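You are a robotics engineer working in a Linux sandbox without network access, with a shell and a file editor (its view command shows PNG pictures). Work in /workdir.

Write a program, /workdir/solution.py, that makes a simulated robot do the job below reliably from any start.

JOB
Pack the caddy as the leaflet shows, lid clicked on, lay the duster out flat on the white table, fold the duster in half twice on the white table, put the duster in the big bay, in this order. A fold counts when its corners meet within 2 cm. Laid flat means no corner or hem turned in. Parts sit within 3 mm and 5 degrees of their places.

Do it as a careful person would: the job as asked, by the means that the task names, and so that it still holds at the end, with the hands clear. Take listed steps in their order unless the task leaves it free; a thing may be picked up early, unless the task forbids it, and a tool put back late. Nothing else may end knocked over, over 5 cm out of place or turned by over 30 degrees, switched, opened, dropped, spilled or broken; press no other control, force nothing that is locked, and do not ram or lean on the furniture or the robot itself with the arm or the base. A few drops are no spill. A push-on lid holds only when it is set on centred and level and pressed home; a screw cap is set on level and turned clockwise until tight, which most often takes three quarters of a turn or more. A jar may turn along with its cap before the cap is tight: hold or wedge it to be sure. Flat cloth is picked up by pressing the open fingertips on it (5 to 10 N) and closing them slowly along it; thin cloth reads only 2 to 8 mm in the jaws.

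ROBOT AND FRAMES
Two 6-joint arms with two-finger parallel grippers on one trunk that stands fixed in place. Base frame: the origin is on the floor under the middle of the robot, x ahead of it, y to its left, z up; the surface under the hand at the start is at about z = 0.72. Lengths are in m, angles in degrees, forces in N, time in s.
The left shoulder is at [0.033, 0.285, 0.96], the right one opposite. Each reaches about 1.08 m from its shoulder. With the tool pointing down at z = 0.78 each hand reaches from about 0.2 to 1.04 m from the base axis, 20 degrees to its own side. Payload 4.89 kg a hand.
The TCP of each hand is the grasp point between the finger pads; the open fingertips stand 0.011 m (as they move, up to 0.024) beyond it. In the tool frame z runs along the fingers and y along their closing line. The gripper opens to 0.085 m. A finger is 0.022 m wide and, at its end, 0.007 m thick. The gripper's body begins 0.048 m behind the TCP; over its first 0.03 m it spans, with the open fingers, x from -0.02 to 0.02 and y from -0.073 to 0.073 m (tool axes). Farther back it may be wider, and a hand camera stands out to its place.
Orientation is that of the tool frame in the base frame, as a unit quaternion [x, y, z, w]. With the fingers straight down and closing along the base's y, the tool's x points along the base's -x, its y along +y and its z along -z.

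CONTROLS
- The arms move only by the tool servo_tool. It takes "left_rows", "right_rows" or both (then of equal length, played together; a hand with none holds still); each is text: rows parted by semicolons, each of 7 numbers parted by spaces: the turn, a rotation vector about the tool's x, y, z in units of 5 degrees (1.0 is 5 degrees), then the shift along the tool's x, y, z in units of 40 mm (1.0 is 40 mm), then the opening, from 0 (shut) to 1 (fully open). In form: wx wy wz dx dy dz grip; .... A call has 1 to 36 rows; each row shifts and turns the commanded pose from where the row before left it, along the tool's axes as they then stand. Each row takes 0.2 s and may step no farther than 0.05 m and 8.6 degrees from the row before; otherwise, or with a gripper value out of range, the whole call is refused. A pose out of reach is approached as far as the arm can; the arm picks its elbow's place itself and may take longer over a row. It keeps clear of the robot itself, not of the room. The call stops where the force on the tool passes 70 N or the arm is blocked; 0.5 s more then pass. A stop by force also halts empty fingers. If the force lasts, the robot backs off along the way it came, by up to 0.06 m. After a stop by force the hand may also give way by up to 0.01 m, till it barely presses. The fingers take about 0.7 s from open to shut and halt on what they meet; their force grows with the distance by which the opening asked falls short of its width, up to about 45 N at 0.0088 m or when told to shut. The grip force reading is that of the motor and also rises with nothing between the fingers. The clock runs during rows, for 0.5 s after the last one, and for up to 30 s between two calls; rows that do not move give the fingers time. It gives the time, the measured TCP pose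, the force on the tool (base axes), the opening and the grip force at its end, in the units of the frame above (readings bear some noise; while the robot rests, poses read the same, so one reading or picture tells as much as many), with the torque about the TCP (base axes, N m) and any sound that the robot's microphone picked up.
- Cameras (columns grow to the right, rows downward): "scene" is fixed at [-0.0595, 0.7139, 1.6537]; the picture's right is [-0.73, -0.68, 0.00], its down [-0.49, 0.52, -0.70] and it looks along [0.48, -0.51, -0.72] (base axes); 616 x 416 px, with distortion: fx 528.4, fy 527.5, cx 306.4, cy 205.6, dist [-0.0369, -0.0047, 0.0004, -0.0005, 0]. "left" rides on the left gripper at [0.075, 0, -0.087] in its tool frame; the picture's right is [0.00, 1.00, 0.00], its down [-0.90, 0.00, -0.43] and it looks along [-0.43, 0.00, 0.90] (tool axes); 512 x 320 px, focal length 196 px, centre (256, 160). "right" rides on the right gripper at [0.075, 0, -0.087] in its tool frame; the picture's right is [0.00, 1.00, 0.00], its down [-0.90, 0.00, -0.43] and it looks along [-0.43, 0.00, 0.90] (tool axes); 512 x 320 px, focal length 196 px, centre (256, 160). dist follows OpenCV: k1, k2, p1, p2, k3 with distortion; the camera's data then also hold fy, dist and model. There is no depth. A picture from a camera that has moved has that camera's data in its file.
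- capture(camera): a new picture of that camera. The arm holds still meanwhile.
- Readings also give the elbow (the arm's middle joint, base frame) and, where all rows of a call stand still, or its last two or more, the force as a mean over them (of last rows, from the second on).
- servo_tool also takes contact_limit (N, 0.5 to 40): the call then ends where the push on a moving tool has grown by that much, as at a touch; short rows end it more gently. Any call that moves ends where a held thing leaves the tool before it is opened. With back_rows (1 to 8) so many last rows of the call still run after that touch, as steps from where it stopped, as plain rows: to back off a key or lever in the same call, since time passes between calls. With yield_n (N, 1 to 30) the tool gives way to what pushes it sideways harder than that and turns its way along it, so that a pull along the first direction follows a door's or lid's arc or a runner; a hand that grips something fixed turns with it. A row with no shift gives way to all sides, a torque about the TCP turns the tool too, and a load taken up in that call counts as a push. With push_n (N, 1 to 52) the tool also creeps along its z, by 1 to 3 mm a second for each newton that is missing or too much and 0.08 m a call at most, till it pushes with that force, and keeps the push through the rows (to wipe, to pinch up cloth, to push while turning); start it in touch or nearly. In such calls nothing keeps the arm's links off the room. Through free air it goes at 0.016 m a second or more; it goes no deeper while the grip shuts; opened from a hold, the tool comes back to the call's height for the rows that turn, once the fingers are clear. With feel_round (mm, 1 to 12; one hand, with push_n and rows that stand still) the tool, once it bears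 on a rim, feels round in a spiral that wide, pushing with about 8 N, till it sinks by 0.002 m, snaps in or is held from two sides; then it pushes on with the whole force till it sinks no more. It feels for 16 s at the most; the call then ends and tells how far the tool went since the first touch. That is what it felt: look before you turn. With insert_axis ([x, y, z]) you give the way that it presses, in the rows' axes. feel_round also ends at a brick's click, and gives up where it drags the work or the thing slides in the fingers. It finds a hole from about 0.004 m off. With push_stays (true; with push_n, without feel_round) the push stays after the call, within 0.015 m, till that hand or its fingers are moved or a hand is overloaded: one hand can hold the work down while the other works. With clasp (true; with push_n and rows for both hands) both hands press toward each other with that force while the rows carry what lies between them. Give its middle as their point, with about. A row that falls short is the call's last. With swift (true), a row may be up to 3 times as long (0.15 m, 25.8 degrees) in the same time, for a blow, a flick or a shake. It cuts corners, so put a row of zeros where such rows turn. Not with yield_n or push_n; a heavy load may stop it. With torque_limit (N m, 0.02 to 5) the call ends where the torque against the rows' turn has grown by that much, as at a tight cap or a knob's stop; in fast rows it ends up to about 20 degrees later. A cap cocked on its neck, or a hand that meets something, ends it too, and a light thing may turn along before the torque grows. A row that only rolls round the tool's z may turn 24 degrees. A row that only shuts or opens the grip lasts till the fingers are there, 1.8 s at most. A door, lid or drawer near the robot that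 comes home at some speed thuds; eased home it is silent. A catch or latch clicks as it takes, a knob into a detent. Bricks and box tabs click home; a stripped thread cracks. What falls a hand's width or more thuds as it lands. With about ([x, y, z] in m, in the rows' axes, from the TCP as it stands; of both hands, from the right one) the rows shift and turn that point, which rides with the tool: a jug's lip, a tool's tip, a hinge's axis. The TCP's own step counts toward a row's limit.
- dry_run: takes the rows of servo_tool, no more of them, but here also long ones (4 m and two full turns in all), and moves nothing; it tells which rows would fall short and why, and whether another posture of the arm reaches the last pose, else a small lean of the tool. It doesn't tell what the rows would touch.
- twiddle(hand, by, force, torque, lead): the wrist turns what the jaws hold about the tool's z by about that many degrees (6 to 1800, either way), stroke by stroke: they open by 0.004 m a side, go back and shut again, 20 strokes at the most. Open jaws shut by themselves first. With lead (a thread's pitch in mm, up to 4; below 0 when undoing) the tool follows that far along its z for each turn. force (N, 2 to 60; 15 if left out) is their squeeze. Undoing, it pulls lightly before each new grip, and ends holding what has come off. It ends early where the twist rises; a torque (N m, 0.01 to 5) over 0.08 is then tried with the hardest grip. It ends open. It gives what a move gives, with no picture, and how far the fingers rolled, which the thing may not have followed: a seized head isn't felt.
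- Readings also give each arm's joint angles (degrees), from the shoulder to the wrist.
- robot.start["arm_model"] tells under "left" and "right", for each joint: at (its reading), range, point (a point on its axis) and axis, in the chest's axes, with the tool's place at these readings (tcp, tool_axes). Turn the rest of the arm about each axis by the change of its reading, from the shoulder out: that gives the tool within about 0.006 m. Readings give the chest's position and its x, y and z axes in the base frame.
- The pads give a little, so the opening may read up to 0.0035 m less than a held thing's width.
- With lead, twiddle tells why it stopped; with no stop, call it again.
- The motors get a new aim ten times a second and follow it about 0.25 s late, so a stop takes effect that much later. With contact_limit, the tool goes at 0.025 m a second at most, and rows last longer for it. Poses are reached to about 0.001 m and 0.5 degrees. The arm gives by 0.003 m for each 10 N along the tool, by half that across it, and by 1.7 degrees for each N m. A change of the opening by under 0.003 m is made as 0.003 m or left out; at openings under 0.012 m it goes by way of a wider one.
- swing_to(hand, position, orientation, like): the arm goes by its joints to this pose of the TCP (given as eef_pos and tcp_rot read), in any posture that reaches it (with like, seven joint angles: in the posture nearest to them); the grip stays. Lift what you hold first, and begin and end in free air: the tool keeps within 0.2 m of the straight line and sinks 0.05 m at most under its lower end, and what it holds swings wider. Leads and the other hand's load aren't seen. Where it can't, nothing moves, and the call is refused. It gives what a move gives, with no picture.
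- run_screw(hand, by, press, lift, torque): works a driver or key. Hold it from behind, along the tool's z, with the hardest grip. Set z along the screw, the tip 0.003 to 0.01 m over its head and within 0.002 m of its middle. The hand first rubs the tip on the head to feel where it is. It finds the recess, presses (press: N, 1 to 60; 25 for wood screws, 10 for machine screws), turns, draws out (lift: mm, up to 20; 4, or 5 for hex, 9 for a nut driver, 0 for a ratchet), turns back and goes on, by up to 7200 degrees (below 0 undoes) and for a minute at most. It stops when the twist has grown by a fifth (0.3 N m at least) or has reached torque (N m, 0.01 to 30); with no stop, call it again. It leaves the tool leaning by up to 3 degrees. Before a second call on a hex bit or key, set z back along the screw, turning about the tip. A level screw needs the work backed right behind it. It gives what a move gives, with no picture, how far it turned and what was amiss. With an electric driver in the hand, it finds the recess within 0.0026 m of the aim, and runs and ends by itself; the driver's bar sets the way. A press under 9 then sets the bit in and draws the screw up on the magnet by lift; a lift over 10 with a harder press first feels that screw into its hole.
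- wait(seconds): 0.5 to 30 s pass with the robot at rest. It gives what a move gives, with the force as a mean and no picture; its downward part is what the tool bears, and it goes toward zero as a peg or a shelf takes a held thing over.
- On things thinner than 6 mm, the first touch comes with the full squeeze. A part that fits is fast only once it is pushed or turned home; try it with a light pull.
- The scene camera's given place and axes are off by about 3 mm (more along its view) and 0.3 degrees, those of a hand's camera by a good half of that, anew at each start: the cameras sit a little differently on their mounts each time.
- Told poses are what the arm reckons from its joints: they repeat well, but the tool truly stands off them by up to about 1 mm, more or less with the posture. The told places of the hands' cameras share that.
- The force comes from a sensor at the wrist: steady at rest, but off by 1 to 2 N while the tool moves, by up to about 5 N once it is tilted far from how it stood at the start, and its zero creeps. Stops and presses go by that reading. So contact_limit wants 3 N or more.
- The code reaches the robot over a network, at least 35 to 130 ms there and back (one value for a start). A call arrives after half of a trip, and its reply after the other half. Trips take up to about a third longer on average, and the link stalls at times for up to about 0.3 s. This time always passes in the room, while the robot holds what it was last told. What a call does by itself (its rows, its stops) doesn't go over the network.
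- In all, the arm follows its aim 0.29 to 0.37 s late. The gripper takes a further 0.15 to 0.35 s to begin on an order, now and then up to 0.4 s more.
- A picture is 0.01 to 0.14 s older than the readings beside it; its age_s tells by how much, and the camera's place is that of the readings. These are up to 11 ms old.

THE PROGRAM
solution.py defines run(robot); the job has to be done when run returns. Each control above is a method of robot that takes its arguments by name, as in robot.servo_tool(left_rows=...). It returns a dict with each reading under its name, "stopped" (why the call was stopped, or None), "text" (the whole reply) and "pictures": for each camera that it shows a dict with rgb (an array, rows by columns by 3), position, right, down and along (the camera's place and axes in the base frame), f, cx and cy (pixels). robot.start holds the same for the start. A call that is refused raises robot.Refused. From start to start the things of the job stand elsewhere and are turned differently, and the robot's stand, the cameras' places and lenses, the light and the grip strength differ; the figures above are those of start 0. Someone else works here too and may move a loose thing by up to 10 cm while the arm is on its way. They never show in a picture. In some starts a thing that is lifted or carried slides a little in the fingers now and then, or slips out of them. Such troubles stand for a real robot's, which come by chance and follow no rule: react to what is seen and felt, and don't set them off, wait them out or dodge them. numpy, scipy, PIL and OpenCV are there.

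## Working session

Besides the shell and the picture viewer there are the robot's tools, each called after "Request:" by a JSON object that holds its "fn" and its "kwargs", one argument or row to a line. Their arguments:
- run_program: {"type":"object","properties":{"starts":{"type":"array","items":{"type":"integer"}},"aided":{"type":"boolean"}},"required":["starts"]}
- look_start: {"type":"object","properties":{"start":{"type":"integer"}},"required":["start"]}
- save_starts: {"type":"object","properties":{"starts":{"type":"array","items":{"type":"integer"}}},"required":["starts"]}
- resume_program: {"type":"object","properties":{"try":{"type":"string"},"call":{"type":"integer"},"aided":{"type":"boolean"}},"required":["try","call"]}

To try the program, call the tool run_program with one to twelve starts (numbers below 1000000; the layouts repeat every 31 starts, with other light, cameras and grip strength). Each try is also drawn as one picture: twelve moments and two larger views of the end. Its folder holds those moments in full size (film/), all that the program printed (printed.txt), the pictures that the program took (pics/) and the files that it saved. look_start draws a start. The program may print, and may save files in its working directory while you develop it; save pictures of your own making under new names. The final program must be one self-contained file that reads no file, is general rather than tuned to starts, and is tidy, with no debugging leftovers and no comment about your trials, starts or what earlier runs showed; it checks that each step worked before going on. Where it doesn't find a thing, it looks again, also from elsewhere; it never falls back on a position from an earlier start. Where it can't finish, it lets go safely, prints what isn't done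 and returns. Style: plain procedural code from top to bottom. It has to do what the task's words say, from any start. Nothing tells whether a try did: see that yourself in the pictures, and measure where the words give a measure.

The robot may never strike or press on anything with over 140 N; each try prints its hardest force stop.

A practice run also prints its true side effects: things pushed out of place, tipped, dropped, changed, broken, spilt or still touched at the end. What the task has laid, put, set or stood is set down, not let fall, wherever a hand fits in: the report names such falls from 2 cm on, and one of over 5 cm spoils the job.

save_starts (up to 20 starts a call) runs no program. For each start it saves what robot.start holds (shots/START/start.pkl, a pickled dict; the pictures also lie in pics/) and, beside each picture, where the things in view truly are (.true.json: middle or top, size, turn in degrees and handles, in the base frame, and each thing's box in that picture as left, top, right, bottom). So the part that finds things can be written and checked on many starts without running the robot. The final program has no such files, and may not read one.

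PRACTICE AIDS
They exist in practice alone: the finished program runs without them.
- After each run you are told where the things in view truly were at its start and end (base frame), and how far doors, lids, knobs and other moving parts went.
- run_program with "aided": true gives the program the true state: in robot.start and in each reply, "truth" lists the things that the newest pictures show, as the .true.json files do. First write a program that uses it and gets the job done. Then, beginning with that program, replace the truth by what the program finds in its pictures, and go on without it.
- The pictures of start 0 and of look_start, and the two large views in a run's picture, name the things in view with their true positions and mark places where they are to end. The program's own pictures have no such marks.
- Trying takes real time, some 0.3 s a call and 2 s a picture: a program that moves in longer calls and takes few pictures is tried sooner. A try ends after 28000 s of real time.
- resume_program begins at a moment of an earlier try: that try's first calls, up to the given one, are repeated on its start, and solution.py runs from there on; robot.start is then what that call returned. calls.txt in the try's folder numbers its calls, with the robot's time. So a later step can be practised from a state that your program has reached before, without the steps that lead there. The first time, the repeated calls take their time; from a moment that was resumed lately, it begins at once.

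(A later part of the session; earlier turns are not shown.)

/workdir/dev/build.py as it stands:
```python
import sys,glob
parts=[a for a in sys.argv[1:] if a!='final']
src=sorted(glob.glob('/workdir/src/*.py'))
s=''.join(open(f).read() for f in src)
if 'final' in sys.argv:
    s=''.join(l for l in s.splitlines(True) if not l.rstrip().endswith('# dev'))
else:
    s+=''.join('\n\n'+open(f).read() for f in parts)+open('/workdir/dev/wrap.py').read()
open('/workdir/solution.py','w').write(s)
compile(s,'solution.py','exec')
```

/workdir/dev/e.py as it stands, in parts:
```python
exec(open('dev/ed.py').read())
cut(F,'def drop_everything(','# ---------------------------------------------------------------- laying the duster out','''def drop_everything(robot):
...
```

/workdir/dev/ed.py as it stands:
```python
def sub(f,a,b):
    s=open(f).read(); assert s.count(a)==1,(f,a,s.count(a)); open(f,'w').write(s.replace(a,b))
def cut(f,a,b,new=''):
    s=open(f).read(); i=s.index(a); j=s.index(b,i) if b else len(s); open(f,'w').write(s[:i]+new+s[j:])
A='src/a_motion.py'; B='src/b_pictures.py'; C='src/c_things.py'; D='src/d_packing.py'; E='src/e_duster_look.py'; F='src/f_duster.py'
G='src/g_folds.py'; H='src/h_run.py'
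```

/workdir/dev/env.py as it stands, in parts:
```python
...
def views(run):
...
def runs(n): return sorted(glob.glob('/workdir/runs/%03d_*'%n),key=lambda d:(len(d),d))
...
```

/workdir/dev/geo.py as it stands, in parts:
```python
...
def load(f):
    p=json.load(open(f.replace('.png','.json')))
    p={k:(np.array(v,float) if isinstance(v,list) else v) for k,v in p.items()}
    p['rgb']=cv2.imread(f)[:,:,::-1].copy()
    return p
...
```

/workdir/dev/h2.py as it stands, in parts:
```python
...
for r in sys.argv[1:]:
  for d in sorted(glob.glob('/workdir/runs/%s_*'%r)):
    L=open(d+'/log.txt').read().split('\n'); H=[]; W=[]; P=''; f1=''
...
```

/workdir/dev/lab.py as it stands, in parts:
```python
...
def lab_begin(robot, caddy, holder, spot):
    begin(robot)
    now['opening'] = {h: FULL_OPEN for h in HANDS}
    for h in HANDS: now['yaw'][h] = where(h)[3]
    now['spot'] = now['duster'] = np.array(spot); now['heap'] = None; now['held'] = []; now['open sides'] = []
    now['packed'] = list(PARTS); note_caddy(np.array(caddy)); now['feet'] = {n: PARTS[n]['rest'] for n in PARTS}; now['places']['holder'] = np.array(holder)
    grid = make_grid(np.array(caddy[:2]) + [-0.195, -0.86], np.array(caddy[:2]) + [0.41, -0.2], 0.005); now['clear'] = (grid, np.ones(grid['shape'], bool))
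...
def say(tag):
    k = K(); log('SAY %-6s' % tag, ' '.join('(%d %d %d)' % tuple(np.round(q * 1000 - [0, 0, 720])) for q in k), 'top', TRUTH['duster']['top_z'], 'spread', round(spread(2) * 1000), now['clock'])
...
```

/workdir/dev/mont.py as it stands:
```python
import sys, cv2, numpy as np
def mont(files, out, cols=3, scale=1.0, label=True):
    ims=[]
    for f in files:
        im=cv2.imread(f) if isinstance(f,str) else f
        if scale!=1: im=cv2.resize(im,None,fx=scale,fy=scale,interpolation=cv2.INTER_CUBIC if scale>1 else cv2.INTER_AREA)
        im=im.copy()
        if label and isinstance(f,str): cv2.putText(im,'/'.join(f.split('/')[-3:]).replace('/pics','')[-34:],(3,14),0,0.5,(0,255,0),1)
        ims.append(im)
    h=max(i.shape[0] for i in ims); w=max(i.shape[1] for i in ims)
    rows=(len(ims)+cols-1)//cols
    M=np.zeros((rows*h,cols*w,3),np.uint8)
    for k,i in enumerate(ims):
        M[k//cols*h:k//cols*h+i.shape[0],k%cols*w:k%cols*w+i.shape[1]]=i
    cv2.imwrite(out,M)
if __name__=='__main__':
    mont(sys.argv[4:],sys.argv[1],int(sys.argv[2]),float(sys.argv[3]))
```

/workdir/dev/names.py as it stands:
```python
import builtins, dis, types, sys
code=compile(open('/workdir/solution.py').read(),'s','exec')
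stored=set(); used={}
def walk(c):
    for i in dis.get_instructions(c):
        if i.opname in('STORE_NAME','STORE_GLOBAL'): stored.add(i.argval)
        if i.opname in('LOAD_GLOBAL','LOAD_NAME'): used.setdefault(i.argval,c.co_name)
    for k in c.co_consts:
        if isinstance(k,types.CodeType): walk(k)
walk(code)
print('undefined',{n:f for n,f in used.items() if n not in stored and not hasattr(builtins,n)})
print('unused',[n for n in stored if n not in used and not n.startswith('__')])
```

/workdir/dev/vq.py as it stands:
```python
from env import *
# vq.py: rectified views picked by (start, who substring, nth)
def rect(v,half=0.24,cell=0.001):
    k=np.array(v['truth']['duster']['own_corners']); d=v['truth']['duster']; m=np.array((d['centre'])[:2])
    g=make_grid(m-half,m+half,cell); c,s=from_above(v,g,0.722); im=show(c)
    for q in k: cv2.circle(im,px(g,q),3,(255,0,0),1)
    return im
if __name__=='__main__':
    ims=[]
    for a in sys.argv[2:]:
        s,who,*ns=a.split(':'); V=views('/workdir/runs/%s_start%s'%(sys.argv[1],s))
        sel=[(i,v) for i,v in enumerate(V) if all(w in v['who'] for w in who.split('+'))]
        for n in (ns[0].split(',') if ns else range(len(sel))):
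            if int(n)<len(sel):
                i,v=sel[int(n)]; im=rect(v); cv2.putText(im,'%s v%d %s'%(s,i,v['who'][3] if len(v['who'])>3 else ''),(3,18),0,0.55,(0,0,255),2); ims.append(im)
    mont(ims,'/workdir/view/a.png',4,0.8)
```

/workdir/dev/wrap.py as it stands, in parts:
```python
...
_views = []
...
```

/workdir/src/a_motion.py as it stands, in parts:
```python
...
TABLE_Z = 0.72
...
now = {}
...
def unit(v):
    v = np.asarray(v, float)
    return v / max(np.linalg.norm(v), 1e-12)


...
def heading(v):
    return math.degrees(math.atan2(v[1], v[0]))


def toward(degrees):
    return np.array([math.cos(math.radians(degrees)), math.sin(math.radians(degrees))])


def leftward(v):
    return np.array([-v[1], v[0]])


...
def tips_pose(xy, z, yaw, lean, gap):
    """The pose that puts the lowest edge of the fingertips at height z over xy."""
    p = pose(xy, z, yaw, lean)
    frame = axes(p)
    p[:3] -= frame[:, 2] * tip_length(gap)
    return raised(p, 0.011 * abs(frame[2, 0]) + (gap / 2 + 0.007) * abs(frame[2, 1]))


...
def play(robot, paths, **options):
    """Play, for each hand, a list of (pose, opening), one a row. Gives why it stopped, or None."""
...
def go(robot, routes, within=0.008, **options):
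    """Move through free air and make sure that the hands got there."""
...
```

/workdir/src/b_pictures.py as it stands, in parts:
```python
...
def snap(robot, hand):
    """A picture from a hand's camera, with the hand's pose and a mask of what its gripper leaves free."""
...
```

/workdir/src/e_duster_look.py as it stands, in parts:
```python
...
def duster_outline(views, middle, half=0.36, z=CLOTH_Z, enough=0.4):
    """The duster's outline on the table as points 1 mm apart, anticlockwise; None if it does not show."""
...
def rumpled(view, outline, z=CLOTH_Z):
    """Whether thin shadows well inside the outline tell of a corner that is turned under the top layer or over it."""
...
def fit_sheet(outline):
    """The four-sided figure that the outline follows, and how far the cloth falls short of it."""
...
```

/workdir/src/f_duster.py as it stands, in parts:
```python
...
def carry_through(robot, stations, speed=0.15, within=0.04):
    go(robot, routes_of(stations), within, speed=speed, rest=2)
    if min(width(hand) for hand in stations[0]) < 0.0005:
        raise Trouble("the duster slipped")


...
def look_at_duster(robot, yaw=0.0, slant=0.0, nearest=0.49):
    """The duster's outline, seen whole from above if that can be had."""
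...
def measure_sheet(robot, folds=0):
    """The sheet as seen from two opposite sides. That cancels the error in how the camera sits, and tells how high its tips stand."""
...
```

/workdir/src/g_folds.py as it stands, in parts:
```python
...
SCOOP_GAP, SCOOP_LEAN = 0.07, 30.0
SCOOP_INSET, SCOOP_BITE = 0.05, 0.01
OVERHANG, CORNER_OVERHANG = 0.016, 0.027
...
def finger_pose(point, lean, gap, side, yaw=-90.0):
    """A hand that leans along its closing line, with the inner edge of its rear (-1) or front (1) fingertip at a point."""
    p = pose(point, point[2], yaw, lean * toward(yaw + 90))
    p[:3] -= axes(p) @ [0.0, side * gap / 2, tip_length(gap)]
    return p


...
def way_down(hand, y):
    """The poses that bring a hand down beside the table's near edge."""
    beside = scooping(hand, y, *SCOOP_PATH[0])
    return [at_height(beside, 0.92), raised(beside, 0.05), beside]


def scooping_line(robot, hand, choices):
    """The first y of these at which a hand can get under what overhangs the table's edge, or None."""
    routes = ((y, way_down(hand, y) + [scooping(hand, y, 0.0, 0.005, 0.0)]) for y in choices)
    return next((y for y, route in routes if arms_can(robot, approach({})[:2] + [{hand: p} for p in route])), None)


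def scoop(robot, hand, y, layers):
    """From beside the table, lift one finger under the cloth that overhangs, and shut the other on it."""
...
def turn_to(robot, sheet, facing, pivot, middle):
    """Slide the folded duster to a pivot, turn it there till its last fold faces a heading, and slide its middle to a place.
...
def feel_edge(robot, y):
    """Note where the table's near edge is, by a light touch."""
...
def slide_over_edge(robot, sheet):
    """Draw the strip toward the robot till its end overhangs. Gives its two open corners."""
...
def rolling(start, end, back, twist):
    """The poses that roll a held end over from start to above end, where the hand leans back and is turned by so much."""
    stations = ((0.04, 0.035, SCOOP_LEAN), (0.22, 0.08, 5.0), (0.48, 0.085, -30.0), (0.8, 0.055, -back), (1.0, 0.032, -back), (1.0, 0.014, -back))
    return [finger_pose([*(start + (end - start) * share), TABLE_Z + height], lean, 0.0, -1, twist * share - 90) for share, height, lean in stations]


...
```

```bash
cd /workdir/dev; for s in 403 412 416 417 422; do echo == $s; grep -E "^(HALVES|SHEET2|PINCH|MEET)" ../runs/078_start$s/log.txt | awk '/MEET flat/{print last; f=1} /SHEET2/{last=$0} f&&!/SHEET2/{print} /fold1/{exit}' | sed 's/, / /g; s/\.0\b//g' | cut -c1-230; done; cat > t2.py <<'EOF'
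from vq import *
ims=[]
for s in (403,412,416,422):
    V=views('/workdir/runs/078_start%d'%s)
    I=[i for i,v in enumerate(V) if 'fold_in_half' in v['who'] and 'fold_again' not in v['who']]
    M=[i for i in I if 'measure_sheet' in V[i]['who']]
    T=[i for i in I if 'tip_over' in V[i]['who']]
    ims+= [rect(V[I[0]-1],0.21), rect(V[M[-1]],0.21)]+[cv2.resize(V[i]['rgb'][...,::-1],(420,420)) for i in T[:2]]
mont(ims,'/workdir/view/a.png',4,0.85)
EOF
python3 t2.py
```

```text
== 403
SHEET2 0.9723 [0.3217 0.3274 0.333 0.321] [0.0011 0.0023 0.0052 0.0061] h [5 2 4 -2] true [10 8 3 4] [[-3 2] [-0 -1] [0 -0] [2 0]]
MEET flat [325 327 328 333 461 467] z[4 3 8 10] 0.99 0.73
PINCH left 0.049 0.0001 [0 0] 0.002
PINCH right 0.049 0.0001 [0 0] 0.002
HALVES pinch (-148 -160 7) (144 -166 2) (-136 164 10) (152 166 4)
HALVES hang (-16 -163 24) (20 -158 27) (-12 161 24) (3 167 22)
HALVES land (-143 170 1) (-144 166 5) (-132 -147 1) (-153 -165 2)
HALVES end (-187 170 1) (-189 166 5) (-176 -147 1) (-197 -165 2)
MEET fold1 [6 28 313 317 331 335] z[2 5 1 1] 0.51 0.734
== 412
SHEET2 0.9652 [0.3244 0.327 0.3185 0.3264] [0.005 0.0071 0.0038 0.0012] h [-7 -4 -1 1] true [1 3 9 14] [[1 9] [1 -2] [3 -6] [0 5]]
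MEET flat [326 329 329 335 465 467] z[9 3 1 14] 0.98 0.734
PINCH left 0.049 0.0001 [0 0] 0.0103
PINCH right 0.049 0.0001 [0 0] 0.0019
HALVES pinch (-146 -158 1) (145 -172 8) (-132 176 1) (149 165 14)
HALVES undone (-173 -156 3) (127 -183 9) (-153 179 1) (169 149 14)
PINCH left 0.05 0.0001 [0 0] 0.0019
PINCH right 0.05 0.0001 [0 0] 0.0023
HALVES pinch (-135 -167 1) (153 -169 9) (-138 169 1) (148 169 13)
HALVES hang (9 -171 43) (22 -163 13) (11 164 26) (24 173 29)
HALVES land (-137 -168 5) (-160 -161 1) (-145 168 2) (-144 175 1)
HALVES end (-181 -168 4) (-204 -161 1) (-189 168 1) (-188 175 1)
MEET fold1 [7 24 329 336 336 343] z[1 4 1 1] 0.5 0.737
== 416
SHEET2 0.9901 [0.3285 0.3313 0.324 0.3285] [0.0076 0.0038 0.001 0.0024] h [2 -2 2 7] true [1 1 9 13] [[4 -0] [0 -5] [2 -2] [2 -2]]
MEET flat [324 326 333 333 463 468] z[9 1 1 13] 0.98 0.734
PINCH left 0.049 0.0001 [0 0] 0.0019
PINCH right 0.049 0.0001 [0 0] 0.0019
HALVES pinch (-142 -168 1) (152 -170 8) (-144 163 1) (143 163 12)
HALVES hang (-19 -161 21) (14 -172 25) (-11 164 23) (16 160 27)
HALVES land (-145 -172 1) (-125 -180 1) (-151 163 2) (-146 155 1)
HALVES end (-187 -172 1) (-169 -180 1) (-195 162 2) (-190 154 1)
MEET fold1 [9 20 326 334 335 343] z[1 1 2 1] 0.49 0.747
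== 417
SHEET2 0.9938 [0.3257 0.3337 0.3288 0.3289] [0.0037 0.0076 0.0008 0.0006] h [-0 3 7 3] true [1 1 12 9] [[1 4] [3 3] [-0 -4] [5 1]]
MEET flat [327 330 333 333 466 470] z[1 9 12 1] 0.98 0.732
PINCH left 0.049 0.0001 [0 0] 0.0021
PINCH right 0.049 0.0001 [0 0] 0.0021
HALVES pinch (-147 -160 1) (146 -171 13) (-146 168 1) (150 166 10)
HALVES hang (3 -157 25) (15 -170 26) (-10 167 21) (13 164 24)
HALVES land (-150 -161 1) (-148 -172 1) (-150 167 2) (-150 166 1)
HALVES end (-194 -161 1) (-192 -172 1) (-194 167 2) (-194 166 1)
MEET fold1 [1 11 327 328 338 339] z[2 1 1 1] 0.5 0.731
== 422
SHEET2 0.9871 [0.3302 0.3285 0.3254 0.3313] [0.0082 0.0073 0.0078 0.0047] h [-2 -2 2 -1] true [2 1 18 1] [[0 -4] [1 -1] [-10 -1] [0 1]]
MEET flat [318 326 327 332 451 470] z[1 18 1 2] 0.99 0.738
PINCH left 0.049 0.0001 [0 0] 0.0019
PINCH right 0.049 0.0001 [0 0] 0.0024
HALVES pinch (-144 -167 1) (134 -166 17) (-142 160 2) (152 166 1)
HALVES hang (-6 -166 24) (9 -164 32) (1 159 25) (9 169 23)
HALVES land (-149 -165 1) (-152 -164 1) (-146 161 4) (-148 172 3)
HALVES end (-194 -165 1) (-197 -164 1) (-191 161 4) (-193 172 3)
MEET fold1 [3 11 325 326 336 337] z[3 1 1 4] 0.53 0.731
```

View /workdir/view/a.png

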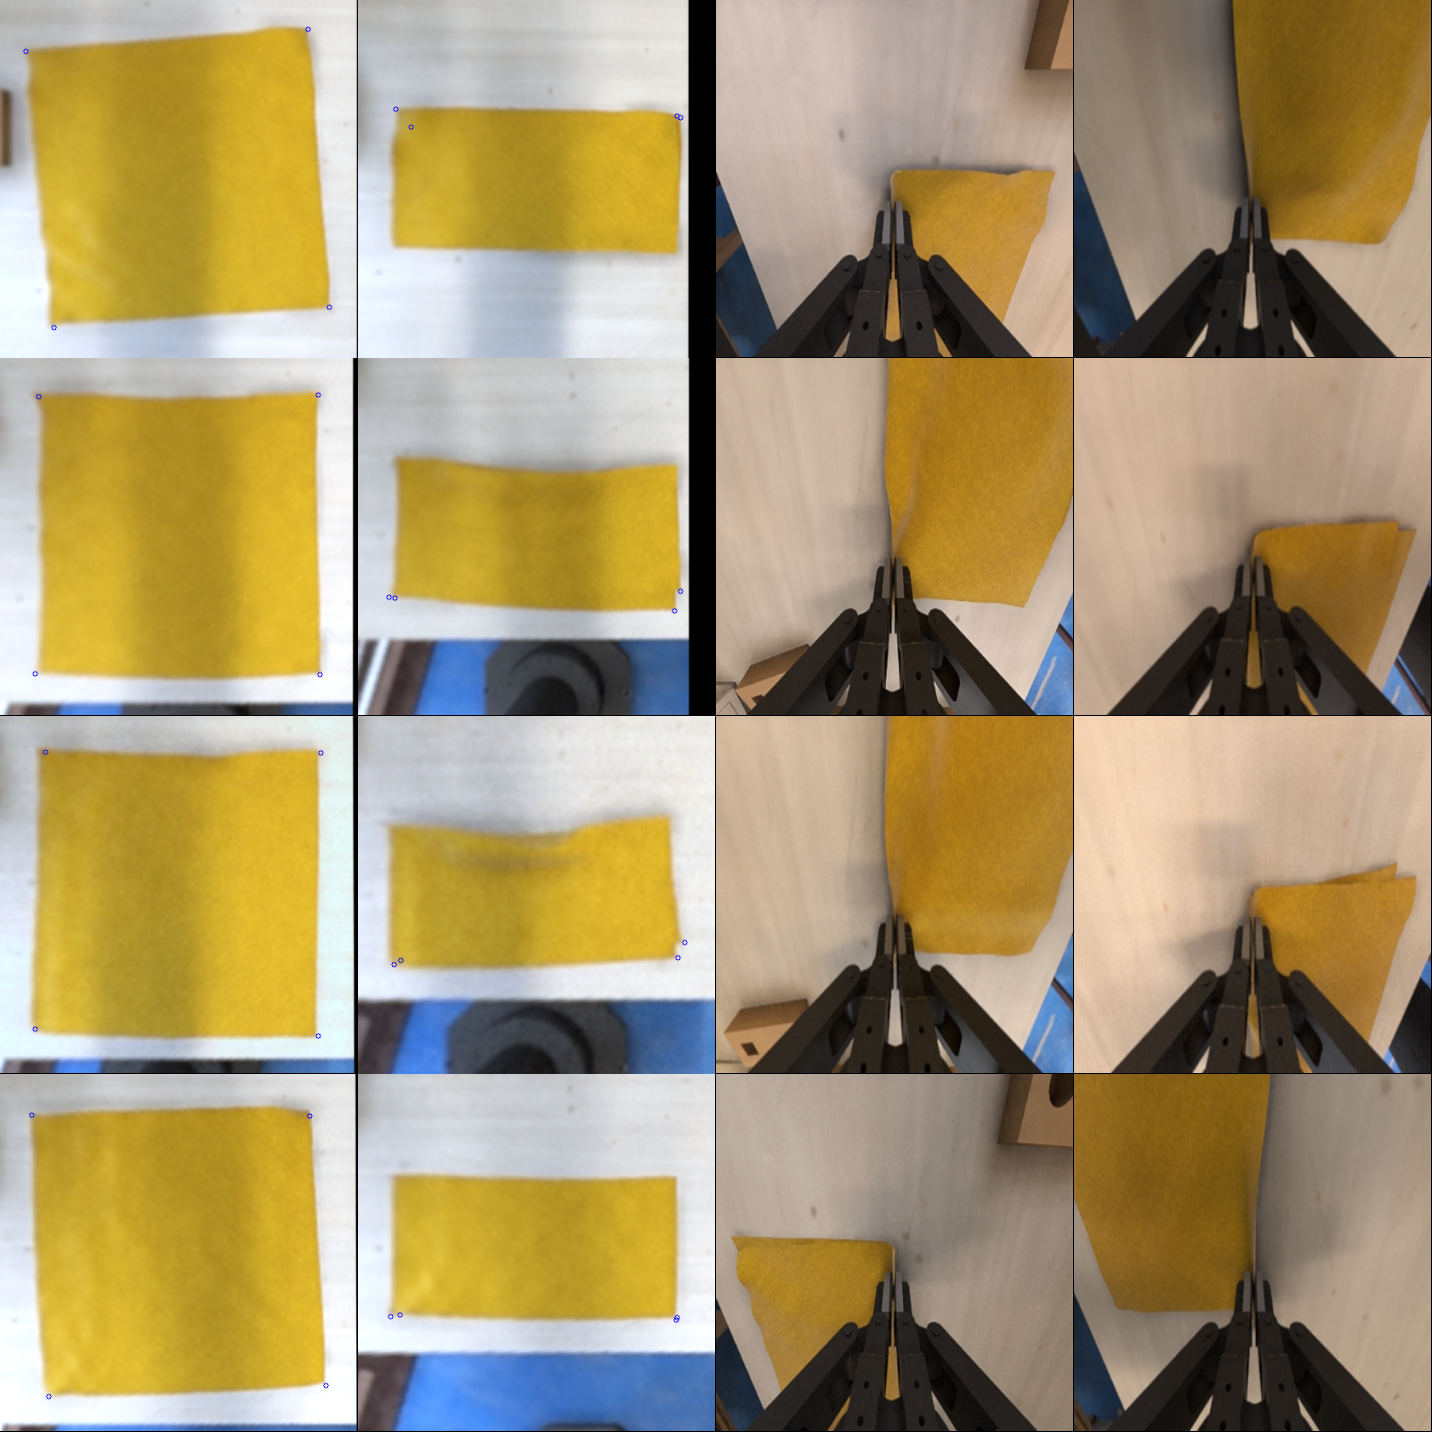

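```bash
cd /workdir/dev; cat > t2.py <<'EOF'
from env import *
for d in runs(75)+runs(78):
    V=views(d)
    M=[i for i,v in enumerate(V) if v['who'][:4]==['overhead','look_at_duster','measure_sheet','fold_in_half'] and 'fold_again' not in v['who'] and v['truth']['duster']['lies_open']<0.7]
    if not M: continue
    M=[i for i in M if i<M[0]+5]; yaw=[round(V[i]['pose'][3]/90) for i in M]; M=[max(i for i,y in zip(M,yaw) if y==s) for s in (-1,1)]
    k=np.array(V[M[0]]['truth']['duster']['own_corners']); out=[]; rows=[]
    for i in M:
        o=duster_outline([V[i]],np.array(V[i]['truth']['duster']['centre'][:2]),0.45); s=fit_sheet(o)
        c=s['corners']; j=np.argmax(s['sides']); a=unit(c[j-3]-c[j]); a*=np.sign(a[1]); b=-leftward(a)
        u,w=(o-s['middle'])@a,(o-s['middle'])@b
        W=[np.ptp(w[(u*sg>(u*sg).max()-0.035)]) for sg in (-1,1)]+[np.ptp(w[np.abs(u)<0.01])]
        L=[np.ptp(u[(w*sg>0.045)]) for sg in (-1,1)]
        rows.append(W+L+[s['hem gaps'].max(),s['corner gaps'].max(),s['area']/0.33])
    ku,kw=(k[:,:2]-s['middle'])@a,(k[:,:2]-s['middle'])@b
    T=[(round(1000*np.ptp(kw[ku*sg>0])),round(1000*np.ptp(ku[ku*sg>0]))) for sg in (-1,1)]
    print(d[-3:],T,'W r,l,mid L near,far hem gap area',np.round(np.mean(rows,0)*1000).astype(int))
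EOF
python3 t2.py; grep -h "^MEET \(fold2\|bay\)" ../runs/075_start{373,379,380,388}/log.txt; awk '/^#/{if($2+0>0){dt=$2-t; t=$2; split($3,a,"<"); if($0~/lay_out_flat|take_hold|hang_and_lay|let_go|look_at_duster/ && $0!~/fold_/) {k=a[1]"<"a[2]; s[k]+=dt}}} /^LAY/{n++} END{for(k in s) if(s[k]/n>0.5) printf "%.1f %s\n", s[k]/n, k}' ../runs/078_start414/log.txt ../runs/078_start414/log.txt | sort -rn
```

```text
372 [(15, 4), (22, 19)] W r,l,mid L near,far hem gap area [164 166 162 335 335   2   7 163]
373 [(0, 1), (1, 4)] W r,l,mid L near,far hem gap area [165 163 164 333 334   2   6 164]
374 [(5, 11), (9, 13)] W r,l,mid L near,far hem gap area [158 163 163 340 334   3  11 162]
376 [(1, 2), (1, 1)] W r,l,mid L near,far hem gap area [166 164 163 332 331   3   7 163]
379 [(0, 3), (1, 4)] W r,l,mid L near,far hem gap area [162 161 163 332 331   2   5 162]
380 [(6, 3), (1, 5)] W r,l,mid L near,far hem gap area [162 162 164 330 329   2   7 161]
385 [(1, 5), (4, 5)] W r,l,mid L near,far hem gap area [161 162 161 329 324   3   6 159]
388 [(5, 1), (3, 7)] W r,l,mid L near,far hem gap area [164 163 163 332 330   2   6 162]
403 [(2, 4), (21, 18)] W r,l,mid L near,far hem gap area [165 162 163 334 334   2   8 164]
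410 [(1, 10), (2, 2)] W r,l,mid L near,far hem gap area [162 163 162 327 331   1   4 160]
412 [(23, 6), (1, 7)] W r,l,mid L near,far hem gap area [167 161 159 333 327   6  10 159]
415 [(3, 0), (2, 1)] W r,l,mid L near,far hem gap area [165 163 163 330 330   2   7 162]
416 [(18, 9), (5, 8)] W r,l,mid L near,far hem gap area [165 165 151 338 330   9  10 158]
417 [(2, 11), (0, 1)] W r,l,mid L near,far hem gap area [163 163 163 334 330   3   8 163]
419 [(1, 7), (2, 4)] W r,l,mid L near,far hem gap area [166 165 165 336 333   2   6 166]
422 [(3, 1), (2, 11)] W r,l,mid L near,far hem gap area [163 162 163 332 330   2   7 162]
427 [(0, 5), (2, 3)] W r,l,mid L near,far hem gap area [164 165 165 335 330   2   5 165]
433 [(2, 1), (0, 2)] W r,l,mid L near,far hem gap area [164 163 162 332 326   2   6 161]
MEET fold2 [3, 4, 5, 17, 19, 21] z[1, 16, 2, 1] 0.25 0.749
MEET bay [2, 4, 6, 13, 16, 18] z[7, 20, 12, 8] 0.26 0.744
MEET fold2 [3, 9, 12, 19, 20, 24] z[3, 1, 1, 10] 0.26 0.75
MEET bay [5, 8, 10, 19, 21, 24] z[8, 8, 7, 10] 0.26 0.753
MEET fold2 [1, 5, 5, 8, 8, 8] z[7, 3, 2, 1] 0.27 0.751
MEET bay [2, 5, 6, 6, 6, 8] z[10, 9, 8, 7] 0.26 0.754
MEET fold2 [4, 17, 18, 20, 30, 32] z[3, 18, 1, 1] 0.27 0.741
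13.7 stroke_flat<let_go
11.4 carry_through<hang_and_lay
7.5 press_evenly<take_hold
5.2 in_turns<pinch
4.6 take_hold<lay_out_flat
3.9 overhead<look_at_duster
3.8 let_go<hang_and_lay
1.9 pinch<take_hold
1.4 set_jaws<pinch
1.1 drawn_taut<hang_and_lay
0.9 drop_everything<lay_out_flat
```

```bash
cd /workdir/dev; for s in 372 374; do echo == $s; grep -E "^(HALVES|SHEET2|PINCH|MEET)" ../runs/075_start$s/log.txt | awk '/MEET flat/{print last; f=1} /SHEET2/{last=$0} f&&!/SHEET2/{print} /fold1/{exit}' | sed 's/, / /g; s/\.0\b//g' | cut -c1-230; done; for d in ../runs/07[58]_*; do grep -E "^(HALVES (pinch|hang|land))" $d/log.txt | head -4 | awk -v n=${d: -3} '/pinch/{p=$0} /hang/{h=$0} /land/{print n, p; print "   ", h; print "   ", $0; exit}' | sed 's/HALVES //'; done | paste - - - | sed 's/ \+/ /g' | cut -c1-260
```

```text
== 372
SHEET2 0.9796 [0.3241 0.3277 0.3266 0.3277] [0.0017 0.0021 0.002 0.0082] h [-1 -2 -0 5] true [1 1 4 17] [[-7 -6] [-0 -6] [1 1] [-0 -8]]
MEET flat [327 328 331 335 463 470] z[1 1 4 17] 0.98 0.737
PINCH left 0.049 0.0001 [0 0] 0.0019
PINCH right 0.049 0.0001 [0 0] 0.0019
HALVES pinch (-144 -172 1) (151 -169 1) (-144 157 17) (146 166 4)
HALVES hang (5 -174 26) (17 -172 26) (-20 158 28) (18 158 21)
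HALVES land (-133 176 5) (-149 172 1) (-129 -144 1) (-151 -163 3)
HALVES end (-177 176 5) (-192 172 1) (-173 -144 1) (-195 -163 3)
MEET fold1 [16 29 317 320 335 339] z[5 1 3 1] 0.5 0.738
== 374
SHEET2 1.0007 [0.3321 0.33 0.3284 0.3317] [0.0039 0.006 0.0058 0.0038] h [-2 -8 -2 -4] true [6 1 20 9] [[-0 1] [0 -0] [-10 9] [0 2]]
MEET flat [321 321 332 333 452 471] z[9 20 1 6] 1 0.74
PINCH left 0.049 0.0001 [0 0] 0.002
PINCH right 0.049 0.0001 [0 0] 0.002
HALVES pinch (-130 -175 1) (133 -157 20) (-149 158 6) (151 166 10)
HALVES hang (2 -184 73) (21 -155 40) (0 143 21) (20 167 26)
HALVES land (-128 -177 1) (-133 -165 1) (-150 156 5) (-142 169 1)
HALVES end (-173 -176 1) (-178 -165 1) (-194 156 5) (-186 169 1)
MEET fold1 [12 16 321 333 334 345] z[1 1 1 5] 0.51 0.735
372 pinch (-144 -172 1) (151 -169 1) (-144 157 17) (146 166 4)	 hang (5 -174 26) (17 -172 26) (-20 158 28) (18 158 21)	 land (-133 176 5) (-149 172 1) (-129 -144 1) (-151 -163 3)
373 pinch (-145 -163 9) (147 -167 4) (-142 170 1) (151 170 9)	 hang (-17 -165 23) (0 -165 22) (0 169 24) (4 172 23)	 land (-152 -163 9) (-152 -162 1) (-146 170 1) (-146 174 1)
374 pinch (-130 -175 1) (133 -157 20) (-149 158 6) (151 166 10)	 hang (2 -184 73) (21 -155 40) (0 143 21) (20 167 26)	 land (-128 -177 1) (-133 -165 1) (-150 156 5) (-142 169 1)
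376 pinch (-132 -165 15) (144 -160 10) (-146 164 1) (142 170 1)	 hang (-9 -166 27) (9 -161 28) (-12 166 26) (8 168 25)	 land (-144 -167 15) (-144 -169 1) (-150 165 2) (-152 166 1)
379 pinch (-140 -170 3) (141 -168 1) (-142 166 1) (150 167 8)	 hang (0 -171 23) (9 -165 25) (-5 163 21) (13 168 24)	 land (-151 -169 5) (-151 -166 1) (-150 166 1) (-149 170 1)
380 pinch (-144 -167 1) (151 -167 7) (-146 167 1) (149 166 1)	 hang (-4 -164 21) (11 -166 23) (-13 169 21) (7 163 23)	 land (-152 -165 1) (-146 -168 1) (-148 172 1) (-147 166 1)
385 pinch (-143 -160 3) (150 -162 11) (-147 172 1) (143 165 1)	 hang (-6 -158 20) (15 -162 24) (-9 172 22) (5 163 30)	 land (-149 -161 5) (-148 -166 1) (-152 169 12) (-148 164 8)
388 pinch (-137 -168 1) (146 -163 12) (-149 162 1) (144 170 1)	 hang (-11 -165 24) (14 -160 25) (7 157 33) (7 170 28)	 land (-147 -165 10) (-152 -166 1) (-150 163 1) (-147 170 1)
403 pinch (-148 -160 7) (144 -166 2) (-136 164 10) (152 166 4)	 hang (-16 -163 24) (20 -158 27) (-12 161 24) (3 167 22)	 land (-143 170 1) (-144 166 5) (-132 -147 1) (-153 -165 2)
410 pinch (-145 -158 1) (147 -168 10) (-146 167 6) (146 170 10)	 hang (-10 -158 23) (11 -169 28) (-10 165 22) (12 167 23)	 land (-150 -158 2) (-149 -168 1) (-152 166 6) (-150 168 1)
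412 pinch (-135 -167 1) (153 -169 9) (-138 169 1) (148 169 13)	 hang (9 -171 43) (22 -163 13) (11 164 26) (24 173 29)	 land (-137 -168 5) (-160 -161 1) (-145 168 2) (-144 175 1)
415 pinch (-149 -167 1) (148 -164 1) (-146 165 1) (150 166 4)	 hang (-8 -168 20) (1 -162 22) (-10 164 24) (11 166 24)	 land (-151 -169 6) (-148 -169 5) (-150 165 2) (-152 166 1)
416 pinch (-142 -168 1) (152 -170 8) (-144 163 1) (143 163 12)	 hang (-19 -161 21) (14 -172 25) (-11 164 23) (16 160 27)	 land (-145 -172 1) (-125 -180 1) (-151 163 2) (-146 155 1)
417 pinch (-147 -160 1) (146 -171 13) (-146 168 1) (150 166 10)	 hang (3 -157 25) (15 -170 26) (-10 167 21) (13 164 24)	 land (-150 -161 1) (-148 -172 1) (-150 167 2) (-150 166 1)
419 pinch (-140 -164 1) (154 -165 10) (-141 167 8) (142 163 12)	 hang (-22 -159 25) (16 -159 21) (-16 167 22) (7 161 27)	 land (-145 -164 3) (-146 -171 1) (-150 167 10) (-152 163 1)
422 pinch (-144 -167 1) (134 -166 17) (-142 160 2) (152 166 1)	 hang (-6 -166 24) (9 -164 32) (1 159 25) (9 169 23)	 land (-149 -165 1) (-152 -164 1) (-146 161 4) (-148 172 3)
427 pinch (-145 -163 1) (149 -169 1) (-148 169 2) (139 166 13)	 hang (0 -163 24) (3 -169 22) (5 170 24) (8 165 28)	 land (-149 -165 2) (-149 -170 1) (-151 169 2) (-149 166 1)
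433 pinch (-143 -167 5) (148 -168 5) (-150 166 6) (145 167 13)	 hang (1 -163 21) (10 -166 23) (-8 171 24) (13 167 28)	 land (-145 -168 10) (-143 -169 1) (-153 167 7) (-153 165 1)
```

```bash
cd /workdir; cat dev/x21.py; cat dev/queue.txt; sed -n '140,146p' runs/057_start319/calls.txt | cut -c1-100; grep -n "SCOOP 2" -B3 runs/078_start417/log.txt | grep "^[0-9]*-#" | cut -c1-100; grep -n "way_down\|fold_over" runs/078_start417/log.txt | head -3 | cut -c1-150
```

```text
def run(robot):
    V = pop()
    lab_begin(robot, [0.558, 0.26, 0.0], [0.7, 0.102, 0.0], [0.575, -0.1855]); now['edge'] = 0.357; now['spine'] = toward(0); now['say'] = True
    now['duster'] = np.array([0.6, -0.155]); say('start')
    sheet = pickle.load(open('/workdir/dev/sheet319.pkl', 'rb'))
    sheet = fold_again(robot, sheet); say('fold2')
    put_in_bay(robot, sheet); say('bay')
    look_in_bay(robot)

140 269.1 s servo_tool
141 270.3 s servo_tool
142 270.3 s capture
143 270.4 s capture
144 274.9 s servo_tool
145 275.0 s capture
146 281.3 s servo_tool
514-#288 549.5 set_jaws<scoop<fold_over<fold_again   R1[0.3926 -0.1559 0.7468|-89.8 30.0 0.0] F[2.0,
505:#284 542.9 fold_over<fold_again   R32[0.3902 -0.1558 0.7259|-89.7 29.9 0.1] F[0.9, 2.5, 0.5] w0.0705
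508:#285 capture 68 right fold_over<fold_again<stow_duster [[0.73, -0.107, 0.721], [0.729, -0.107, 0.721], [0.393, -0.11, 0.713], [0.403, -0.109, 0.71
510:#286 545.3 scoop<fold_over   R8[0.4265 -0.1556 0.7582|-90.3 30.1 -0.2] F[1.3, 2.3, -0.2] w0.0705
```

```bash
cd /workdir
cat > /tmp/e7.py <<'EOF'
exec(open('dev/ed.py').read())
sub(G,'SCOOP_INSET, SCOOP_BITE = 0.05, 0.01','SCOOP_INSET, SCOOP_BITE = 0.05, 0.022')
EOF
python3 /tmp/e7.py; cat > dev/x22.py <<'EOF'
ROUTES = {
 'base': (0.08, ((0.04, 0.035, 30, 0), (0.22, 0.08, 5, 0), (0.48, 0.085, -30, 0), (0.8, 0.055, -30, 0))),
 'tw35': (0.08, ((0.04, 0.035, 30, 10), (0.22, 0.08, 5, 35), (0.48, 0.085, -30, 35), (0.8, 0.055, -30, 10))),
 'high': (0.08, ((0.04, 0.035, 30, 0), (0.3, 0.12, -10, 0), (0.48, 0.145, -45, 0), (0.8, 0.09, -30, 0))),
 'hitw': (0.08, ((0.04, 0.035, 30, 10), (0.3, 0.12, -10, 45), (0.48, 0.145, -30, 45), (0.8, 0.09, -30, 10))),
 'early': (0.08, ((0.03, 0.03, 10, 0), (0.15, 0.05, -55, 0), (0.45, 0.055, -55, 0), (0.8, 0.045, -35, 0))),
 'fast': (0.24, ((0.04, 0.035, 30, 0), (0.22, 0.08, 5, 0), (0.48, 0.085, -30, 0), (0.8, 0.055, -30, 0))),
 'tw-30': (0.08, ((0.04, 0.035, 30, -10), (0.22, 0.08, 5, -30), (0.48, 0.085, -30, -30), (0.8, 0.055, -30, -10))),
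 'low': (0.08, ((0.04, 0.03, 30, 0), (0.22, 0.045, 0, 0), (0.48, 0.045, -30, 0), (0.8, 0.04, -30, 0))),
}
def poses_of(start, end, stations):
    return [{'right': finger_pose([*(start + (end - start) * s), TABLE_Z + h], lean, 0.0, -1, tw - 90)} for s, h, lean, tw in stations]
def cycles(robot, start, end, names):
    for name in names:
        speed, st = ROUTES[name]
        try:
            carry_through(robot, poses_of(start, end, st), speed)
            snap(robot, 'right'); _views[-1]['tag'] = name; say(name)
            carry_through(robot, poses_of(start, end, ((0.48, 0.1, -10, 0), (0.15, 0.06, 15, 0), (-0.005, 0.014, 30, 0))), 0.15)
        except Trouble as t:
            print(name, t); break
def run(robot):
    lab_begin(robot, [0.558, 0.26, 0.0], [0.7, 0.102, 0.0], [0.575, -0.1855]); now['edge'] = 0.357; now['spine'] = toward(0)
    now['duster'] = np.array([0.6, -0.155])
    sheet = pickle.load(open('/workdir/dev/sheet319.pkl', 'rb'))
    y = scooping_line(robot, "right", now["spot"][1] + np.array([0.03, 0.08, 0.11]))
    turn_to(robot, sheet, -90.0, now["spot"], np.array([now["spot"][0], y - 0.03]))
    feel_edge(robot, y)
    near, far = slide_over_edge(robot, measure_sheet(robot, 1))
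    y = near[1] - 0.04
    print(near, far, now['edge'], y)
    go(robot, {"right": way_down("right", y)}, opening=SCOOP_GAP, rest=1)
    scoop(robot, "right", y, 2)
    start, end = np.array([now["edge"] - 0.005, y]), far - [0.022, 0.04]
    cycles(robot, start, end, ['base', 'tw35', 'high', 'hitw', 'early', 'fast', 'tw-30', 'low', 'base'])
EOF
python3 dev/build.py dev/lab.py dev/x22.py; python3 dev/names.py
```

```text
undefined {}
unused ['_time', 'pop', 'os', 'no_packing', 'print_']
```

Request:
{"fn": "resume_program", "kwargs": {
  "try": "057_start319",
  "call": 145,
  "aided": true
}}

```text
start 319: the program ran to its end; ended at 442 s after 67 calls; force stops 0; side effects: wk duster is still touched; picture: runs/079_start319/film.png
truly, at the start (base frame, m): little wax tin middle [0.486, 0.102, 0.736], turned -165.0 degrees; cork block middle [0.57, 0.108, 0.735], turned -82.0 degrees; dark filler stick middle [0.724, 0.11, 0.755], turned -72.0 degrees; wax brush middle [0.676, 0.094, 0.767], turned -72.0 degrees; red wax lid middle [0.455, -0.005, 0.725], turned 49.0 degrees; duster middle [0.515, -0.21, 0.745], its own corners [[0.58, -0.203, 0.721], [0.567, -0.315, 0.721], [0.559, -0.193, 0.783], [0.431, -0.117, 0.721]], 23% lying open; white table top [0.667, -0.01, 0.72], turned -90.0 degrees; big bay top [0.594, 0.26, 0.725], turned -90.0 degrees; caddy leaflet middle [0.873, 0.328, 0.853], turned -89.0 degrees; polishing caddy middle [0.558, 0.26, 0.734], turned -90.0 degrees; brush holder middle [0.7, 0.102, 0.73], turned -72.0 degrees
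truly, at the end (base frame, m): little wax tin middle [0.486, 0.102, 0.736], turned -165.0 degrees; cork block middle [0.57, 0.108, 0.735], turned -82.0 degrees; dark filler stick middle [0.724, 0.11, 0.755], turned -72.0 degrees; wax brush middle [0.676, 0.094, 0.767], turned -72.0 degrees; red wax lid middle [0.459, -0.004, 0.725], turned 54.0 degrees; duster middle [0.506, -0.181, 0.724], its own corners [[0.344, -0.106, 0.744], [0.669, -0.108, 0.722], [0.67, -0.107, 0.721], [0.34, -0.108, 0.743]], 45% lying open; white table top [0.667, -0.01, 0.72], turned -90.0 degrees; big bay top [0.594, 0.26, 0.725], turned -90.0 degrees; polishing caddy middle [0.558, 0.26, 0.734], turned -90.0 degrees; brush holder middle [0.7, 0.102, 0.73], turned -72.0 degrees
[ 0.3454939 -0.1085861] [ 0.6695558  -0.11104887] 0.35927479916031524 -0.1485861047777873
```

```bash
cd /workdir/dev; grep -E "^(OVER|SAY|SCOOP)" ../runs/079_start319/log.txt | cut -c1-130; cat > vt.py <<'EOF'
from env import *
ims=[]
for v in views(glob.glob('/workdir/runs/%s_*'%sys.argv[1])[0]):
    if 'tag' in v:
        im=np.ascontiguousarray(v['rgb'][40:,70:440,::-1]); cv2.putText(im,v['tag'],(3,20),0,0.7,(0,0,255),2); ims.append(im)
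mont(ims,'/workdir/view/a.png',int(sys.argv[2]) if len(sys.argv)>2 else 3,1.1)
EOF
python3 vt.py 079; grep -n "scoop" ../runs/079_start319/log.txt | cut -c1-60; tail -3 ../runs/079_start319/calls.txt
```

```text
OVER 0.3241 0.0725 -2.0948
OVER 0.3241 0.0049 -0.8187
OVER 0.3241 0.0021 -0.4354
SCOOP 2 0.002
SAY base   (599 -110 68) (671 -109 2) (672 -108 1) (595 -112 73) top 0.793 spread 105 370.1
SAY tw35   (588 -108 70) (669 -109 2) (670 -108 1) (587 -112 74) top 0.794 spread 111 378.8
SAY high   (594 -108 104) (669 -108 2) (670 -107 1) (592 -111 109) top 0.829 spread 133 387.7
SAY hitw   (587 -108 103) (669 -108 2) (670 -107 1) (586 -112 108) top 0.828 spread 136 396.8
SAY early  (594 -109 59) (669 -108 2) (670 -107 1) (594 -111 64) top 0.784 spread 99 405.9
SAY fast   (596 -108 67) (669 -108 2) (670 -107 1) (593 -111 72) top 0.792 spread 105 412.8
SAY tw-30  (600 -109 69) (669 -108 2) (670 -107 1) (597 -111 74) top 0.794 spread 103 421.5
SAY low    (591 -107 55) (669 -108 2) (670 -107 1) (591 -109 59) top 0.779 spread 98 429.6
SAY base   (595 -108 66) (669 -108 2) (670 -107 1) (591 -110 71) top 0.791 spread 106 438.3
70:#37 360.7 scoop   R8[0.3770 -0.1482 0.7578|-90.2 29.9 -0.
72:#38 364.0 scoop   R13[0.3429 -0.1487 0.7474|-89.6 30.3 0.
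74:#39 364.9 set_jaws<scoop   R1[0.3429 -0.1487 0.7474|-89.7
77:#40 capture 6 right scoop [[0.343, -0.11, 0.744], [0.671,
210 438.3 s servo_tool
211 438.4 s capture
212 441.7 s servo_tool
```

View /workdir/view/a.png

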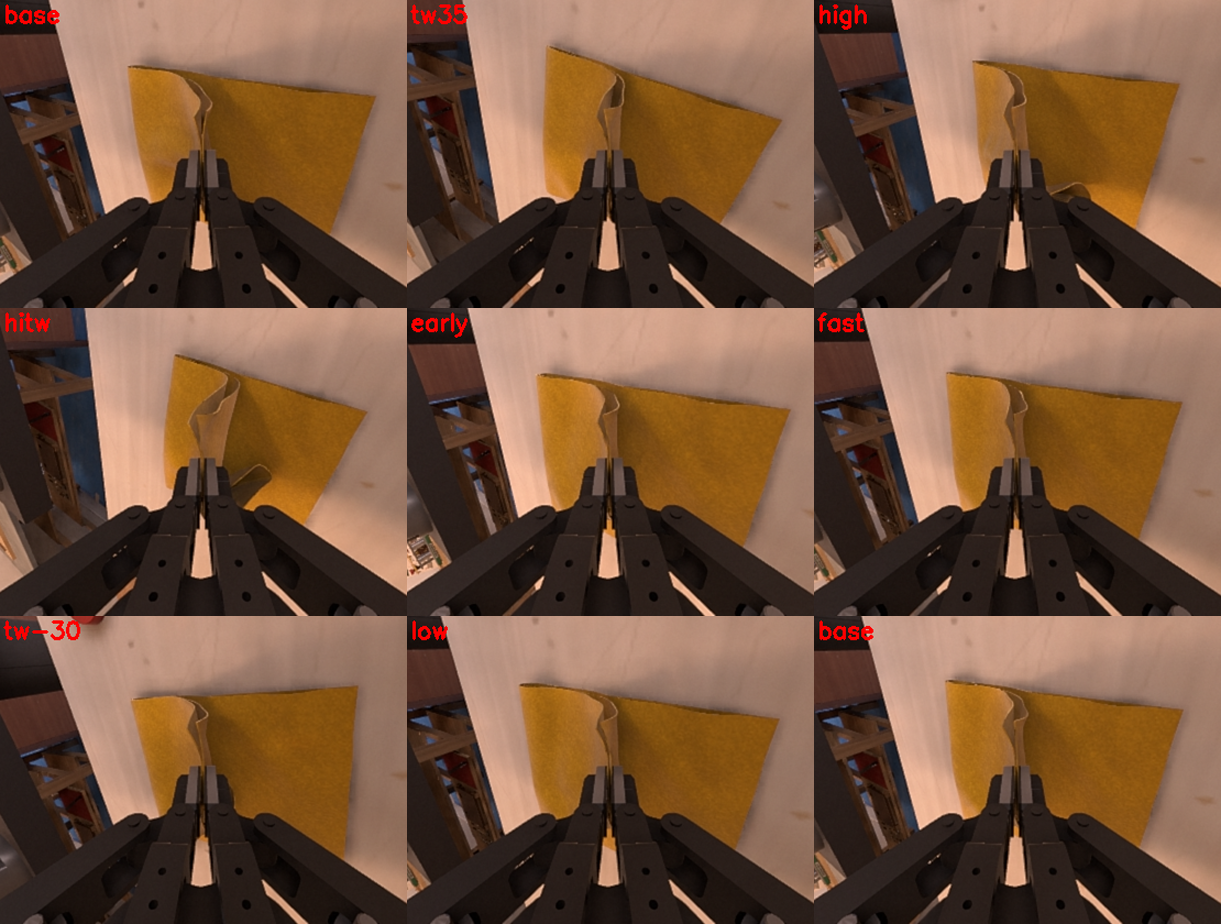

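```bash
cd /workdir; cat > dev/x23.py <<'EOF'
BAD = ((0.04, 0.035, 30, 0), (0.25, 0.11, 35, -25))
END = ((0.8, 0.055, -30, 0),)
ROUTES = {
 'base': ((0.04, 0.035, 30, 0), (0.22, 0.08, 5, 0), (0.48, 0.085, -30, 0)) + END,
 'bad': BAD + ((0.48, 0.085, -30, 0),) + END,
 'b+tw35': BAD + ((0.3, 0.085, -10, 35), (0.48, 0.085, -30, 35)) + END,
 'b+hitw': BAD + ((0.3, 0.12, -20, 45), (0.45, 0.145, -35, 45), (0.55, 0.08, -35, 20)) + END,
 'b+hi55': BAD + ((0.35, 0.13, -55, 0), (0.5, 0.08, -45, 0)) + END,
 'b+early': BAD + ((0.15, 0.05, -55, 0), (0.45, 0.055, -55, 0)) + END,
 'b+mid': BAD + ((0.25, 0.1, -45, 30), (0.48, 0.095, -45, 25)) + END,
}
def poses_of(start, end, stations):
    return [{'right': finger_pose([*(start + (end - start) * s), TABLE_Z + h], lean, 0.0, -1, tw - 90)} for s, h, lean, tw in stations]
def tag(robot, name):
    snap(robot, 'right'); _views[-1]['tag'] = name; say(name)
def look(robot, name):
    sheet = fit_sheet(look_at_duster(robot, 0.0, 0.0, 0.27)); _views[-1]['tag'] = name; rumpled(now['view'], sheet['outline']); print(name, now['rough']); say(name)
    return sheet
def run(robot):
    lab_begin(robot, [0.558, 0.26, 0.0], [0.7, 0.102, 0.0], [0.575, -0.1855]); now['edge'] = 0.3593; now['spine'] = toward(0)
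    now['duster'] = np.array([0.6, -0.155])
    sheet = pickle.load(open('/workdir/dev/sheet319.pkl', 'rb'))
    turn_to(robot, sheet, -90.0, now["spot"], np.array([0.53, -0.15]))
    near, far = slide_over_edge(robot, measure_sheet(robot, 1))
    y = near[1] - 0.05
    go(robot, {"right": way_down("right", y)}, opening=SCOOP_GAP, rest=1)
    scoop(robot, "right", y, 2)
    pull = 0.06 * toward(170)
    start, end = np.array([now["edge"] - 0.005, y]) + pull, far - [0.022, 0.05] + pull
    carry_through(robot, poses_of(start, end, ((0.0, 0.014, 30, 0),)), 0.06)
    for name in list(ROUTES) + ['bad']:
        try:
            if name != 'base': carry_through(robot, poses_of(start, end, ((0.48, 0.1, -10, 0), (0.15, 0.06, 15, 0), (-0.005, 0.014, 30, 0))), 0.2)
            carry_through(robot, poses_of(start, end, ROUTES[name]), 0.1)
            tag(robot, name)
        except Trouble as t:
            print(name, t)
    back = 30; twist = 0.0
    carry_through(robot, [{"right": p} for p in rolling(start, end, back, twist)[4:]], 0.06, 0.008)
    gaps, low = np.linspace(0.0, 0.024, 5), 0.0115
    leaving = [finger_pose([*(end + toward(twist) * ahead), TABLE_Z + height], -back, gap, 1, twist - 90) for ahead, height, gap in
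               [(0.001, low, gap) for gap in gaps] + [(0.029, low, gaps[-1]), (0.038, 0.06, gaps[-1])]]
    play(robot, {"right": list(zip(leaving, [*gaps[1:], gaps[-1]]))})
    go(robot, {"right": leaving[-2:]}, 0.02, speed=0.06)
    now['duster'] = far + pull - 0.083
    sheet = look(robot, 'left')
    for h in (0.012, 0.007):
        if now['rough'] < 250: break
        corner = sheet['corners'][np.argmax(sheet['corners'] @ [1, -1])]; out = unit(corner - sheet['middle'])
        route = [tips_pose(corner - out * b, TABLE_Z + z, heading(out), (0.0, 0.0), 0.03) for b, z in ((0.14, 0.06), (0.14, h), (-0.01, h), (-0.02, 0.06))]
        go(robot, {'right': route[:2]}, opening=0.012, rest=1); go(robot, {'right': route[2:]}, speed=0.08)
        sheet = look(robot, 'sweep%g' % h)
EOF
python3 dev/build.py dev/lab.py dev/x23.py; python3 dev/names.py
```

```text
undefined {}
unused ['_time', 'pop', 'os', 'no_packing', 'print_']
```

Request:
{"fn": "resume_program", "kwargs": {
  "try": "057_start319",
  "call": 145,
  "aided": true
}}

```text
start 319: the program ran to its end; ended at 444 s after 64 calls; force stops 0; side effects: none; picture: runs/080_start319/film.png
truly, at the start (base frame, m): little wax tin middle [0.486, 0.102, 0.736], turned -165.0 degrees; cork block middle [0.57, 0.108, 0.735], turned -82.0 degrees; dark filler stick middle [0.724, 0.11, 0.755], turned -72.0 degrees; wax brush middle [0.676, 0.094, 0.767], turned -72.0 degrees; red wax lid middle [0.455, -0.005, 0.725], turned 49.0 degrees; duster middle [0.515, -0.21, 0.745], its own corners [[0.58, -0.203, 0.721], [0.567, -0.315, 0.721], [0.559, -0.193, 0.783], [0.431, -0.117, 0.721]], 23% lying open; white table top [0.667, -0.01, 0.72], turned -90.0 degrees; big bay top [0.594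, 0.26, 0.725], turned -90.0 degrees; caddy leaflet middle [0.873, 0.328, 0.853], turned -89.0 degrees; polishing caddy middle [0.558, 0.26, 0.734], turned -90.0 degrees; brush holder middle [0.7, 0.102, 0.73], turned -72.0 degrees
truly, at the end (base frame, m): little wax tin middle [0.486, 0.102, 0.736], turned -165.0 degrees; cork block middle [0.57, 0.108, 0.735], turned -82.0 degrees; dark filler stick middle [0.724, 0.11, 0.755], turned -72.0 degrees; wax brush middle [0.676, 0.094, 0.767], turned -72.0 degrees; red wax lid middle [0.459, -0.004, 0.725], turned 54.0 degrees; duster middle [0.532, -0.137, 0.724], its own corners [[0.62, -0.063, 0.725], [0.604, -0.058, 0.721], [0.604, -0.057, 0.721], [0.611, -0.067, 0.743]], 25% lying open; white table top [0.667, -0.01, 0.72], turned -90.0 degrees; big bay top [0.594, 0.26, 0.725], turned -90.0 degrees; brush holder middle [0.7, 0.102, 0.73], turned -72.0 degrees; polishing caddy middle [0.558, 0.26, 0.734], turned -90.0 degrees
left 0
```

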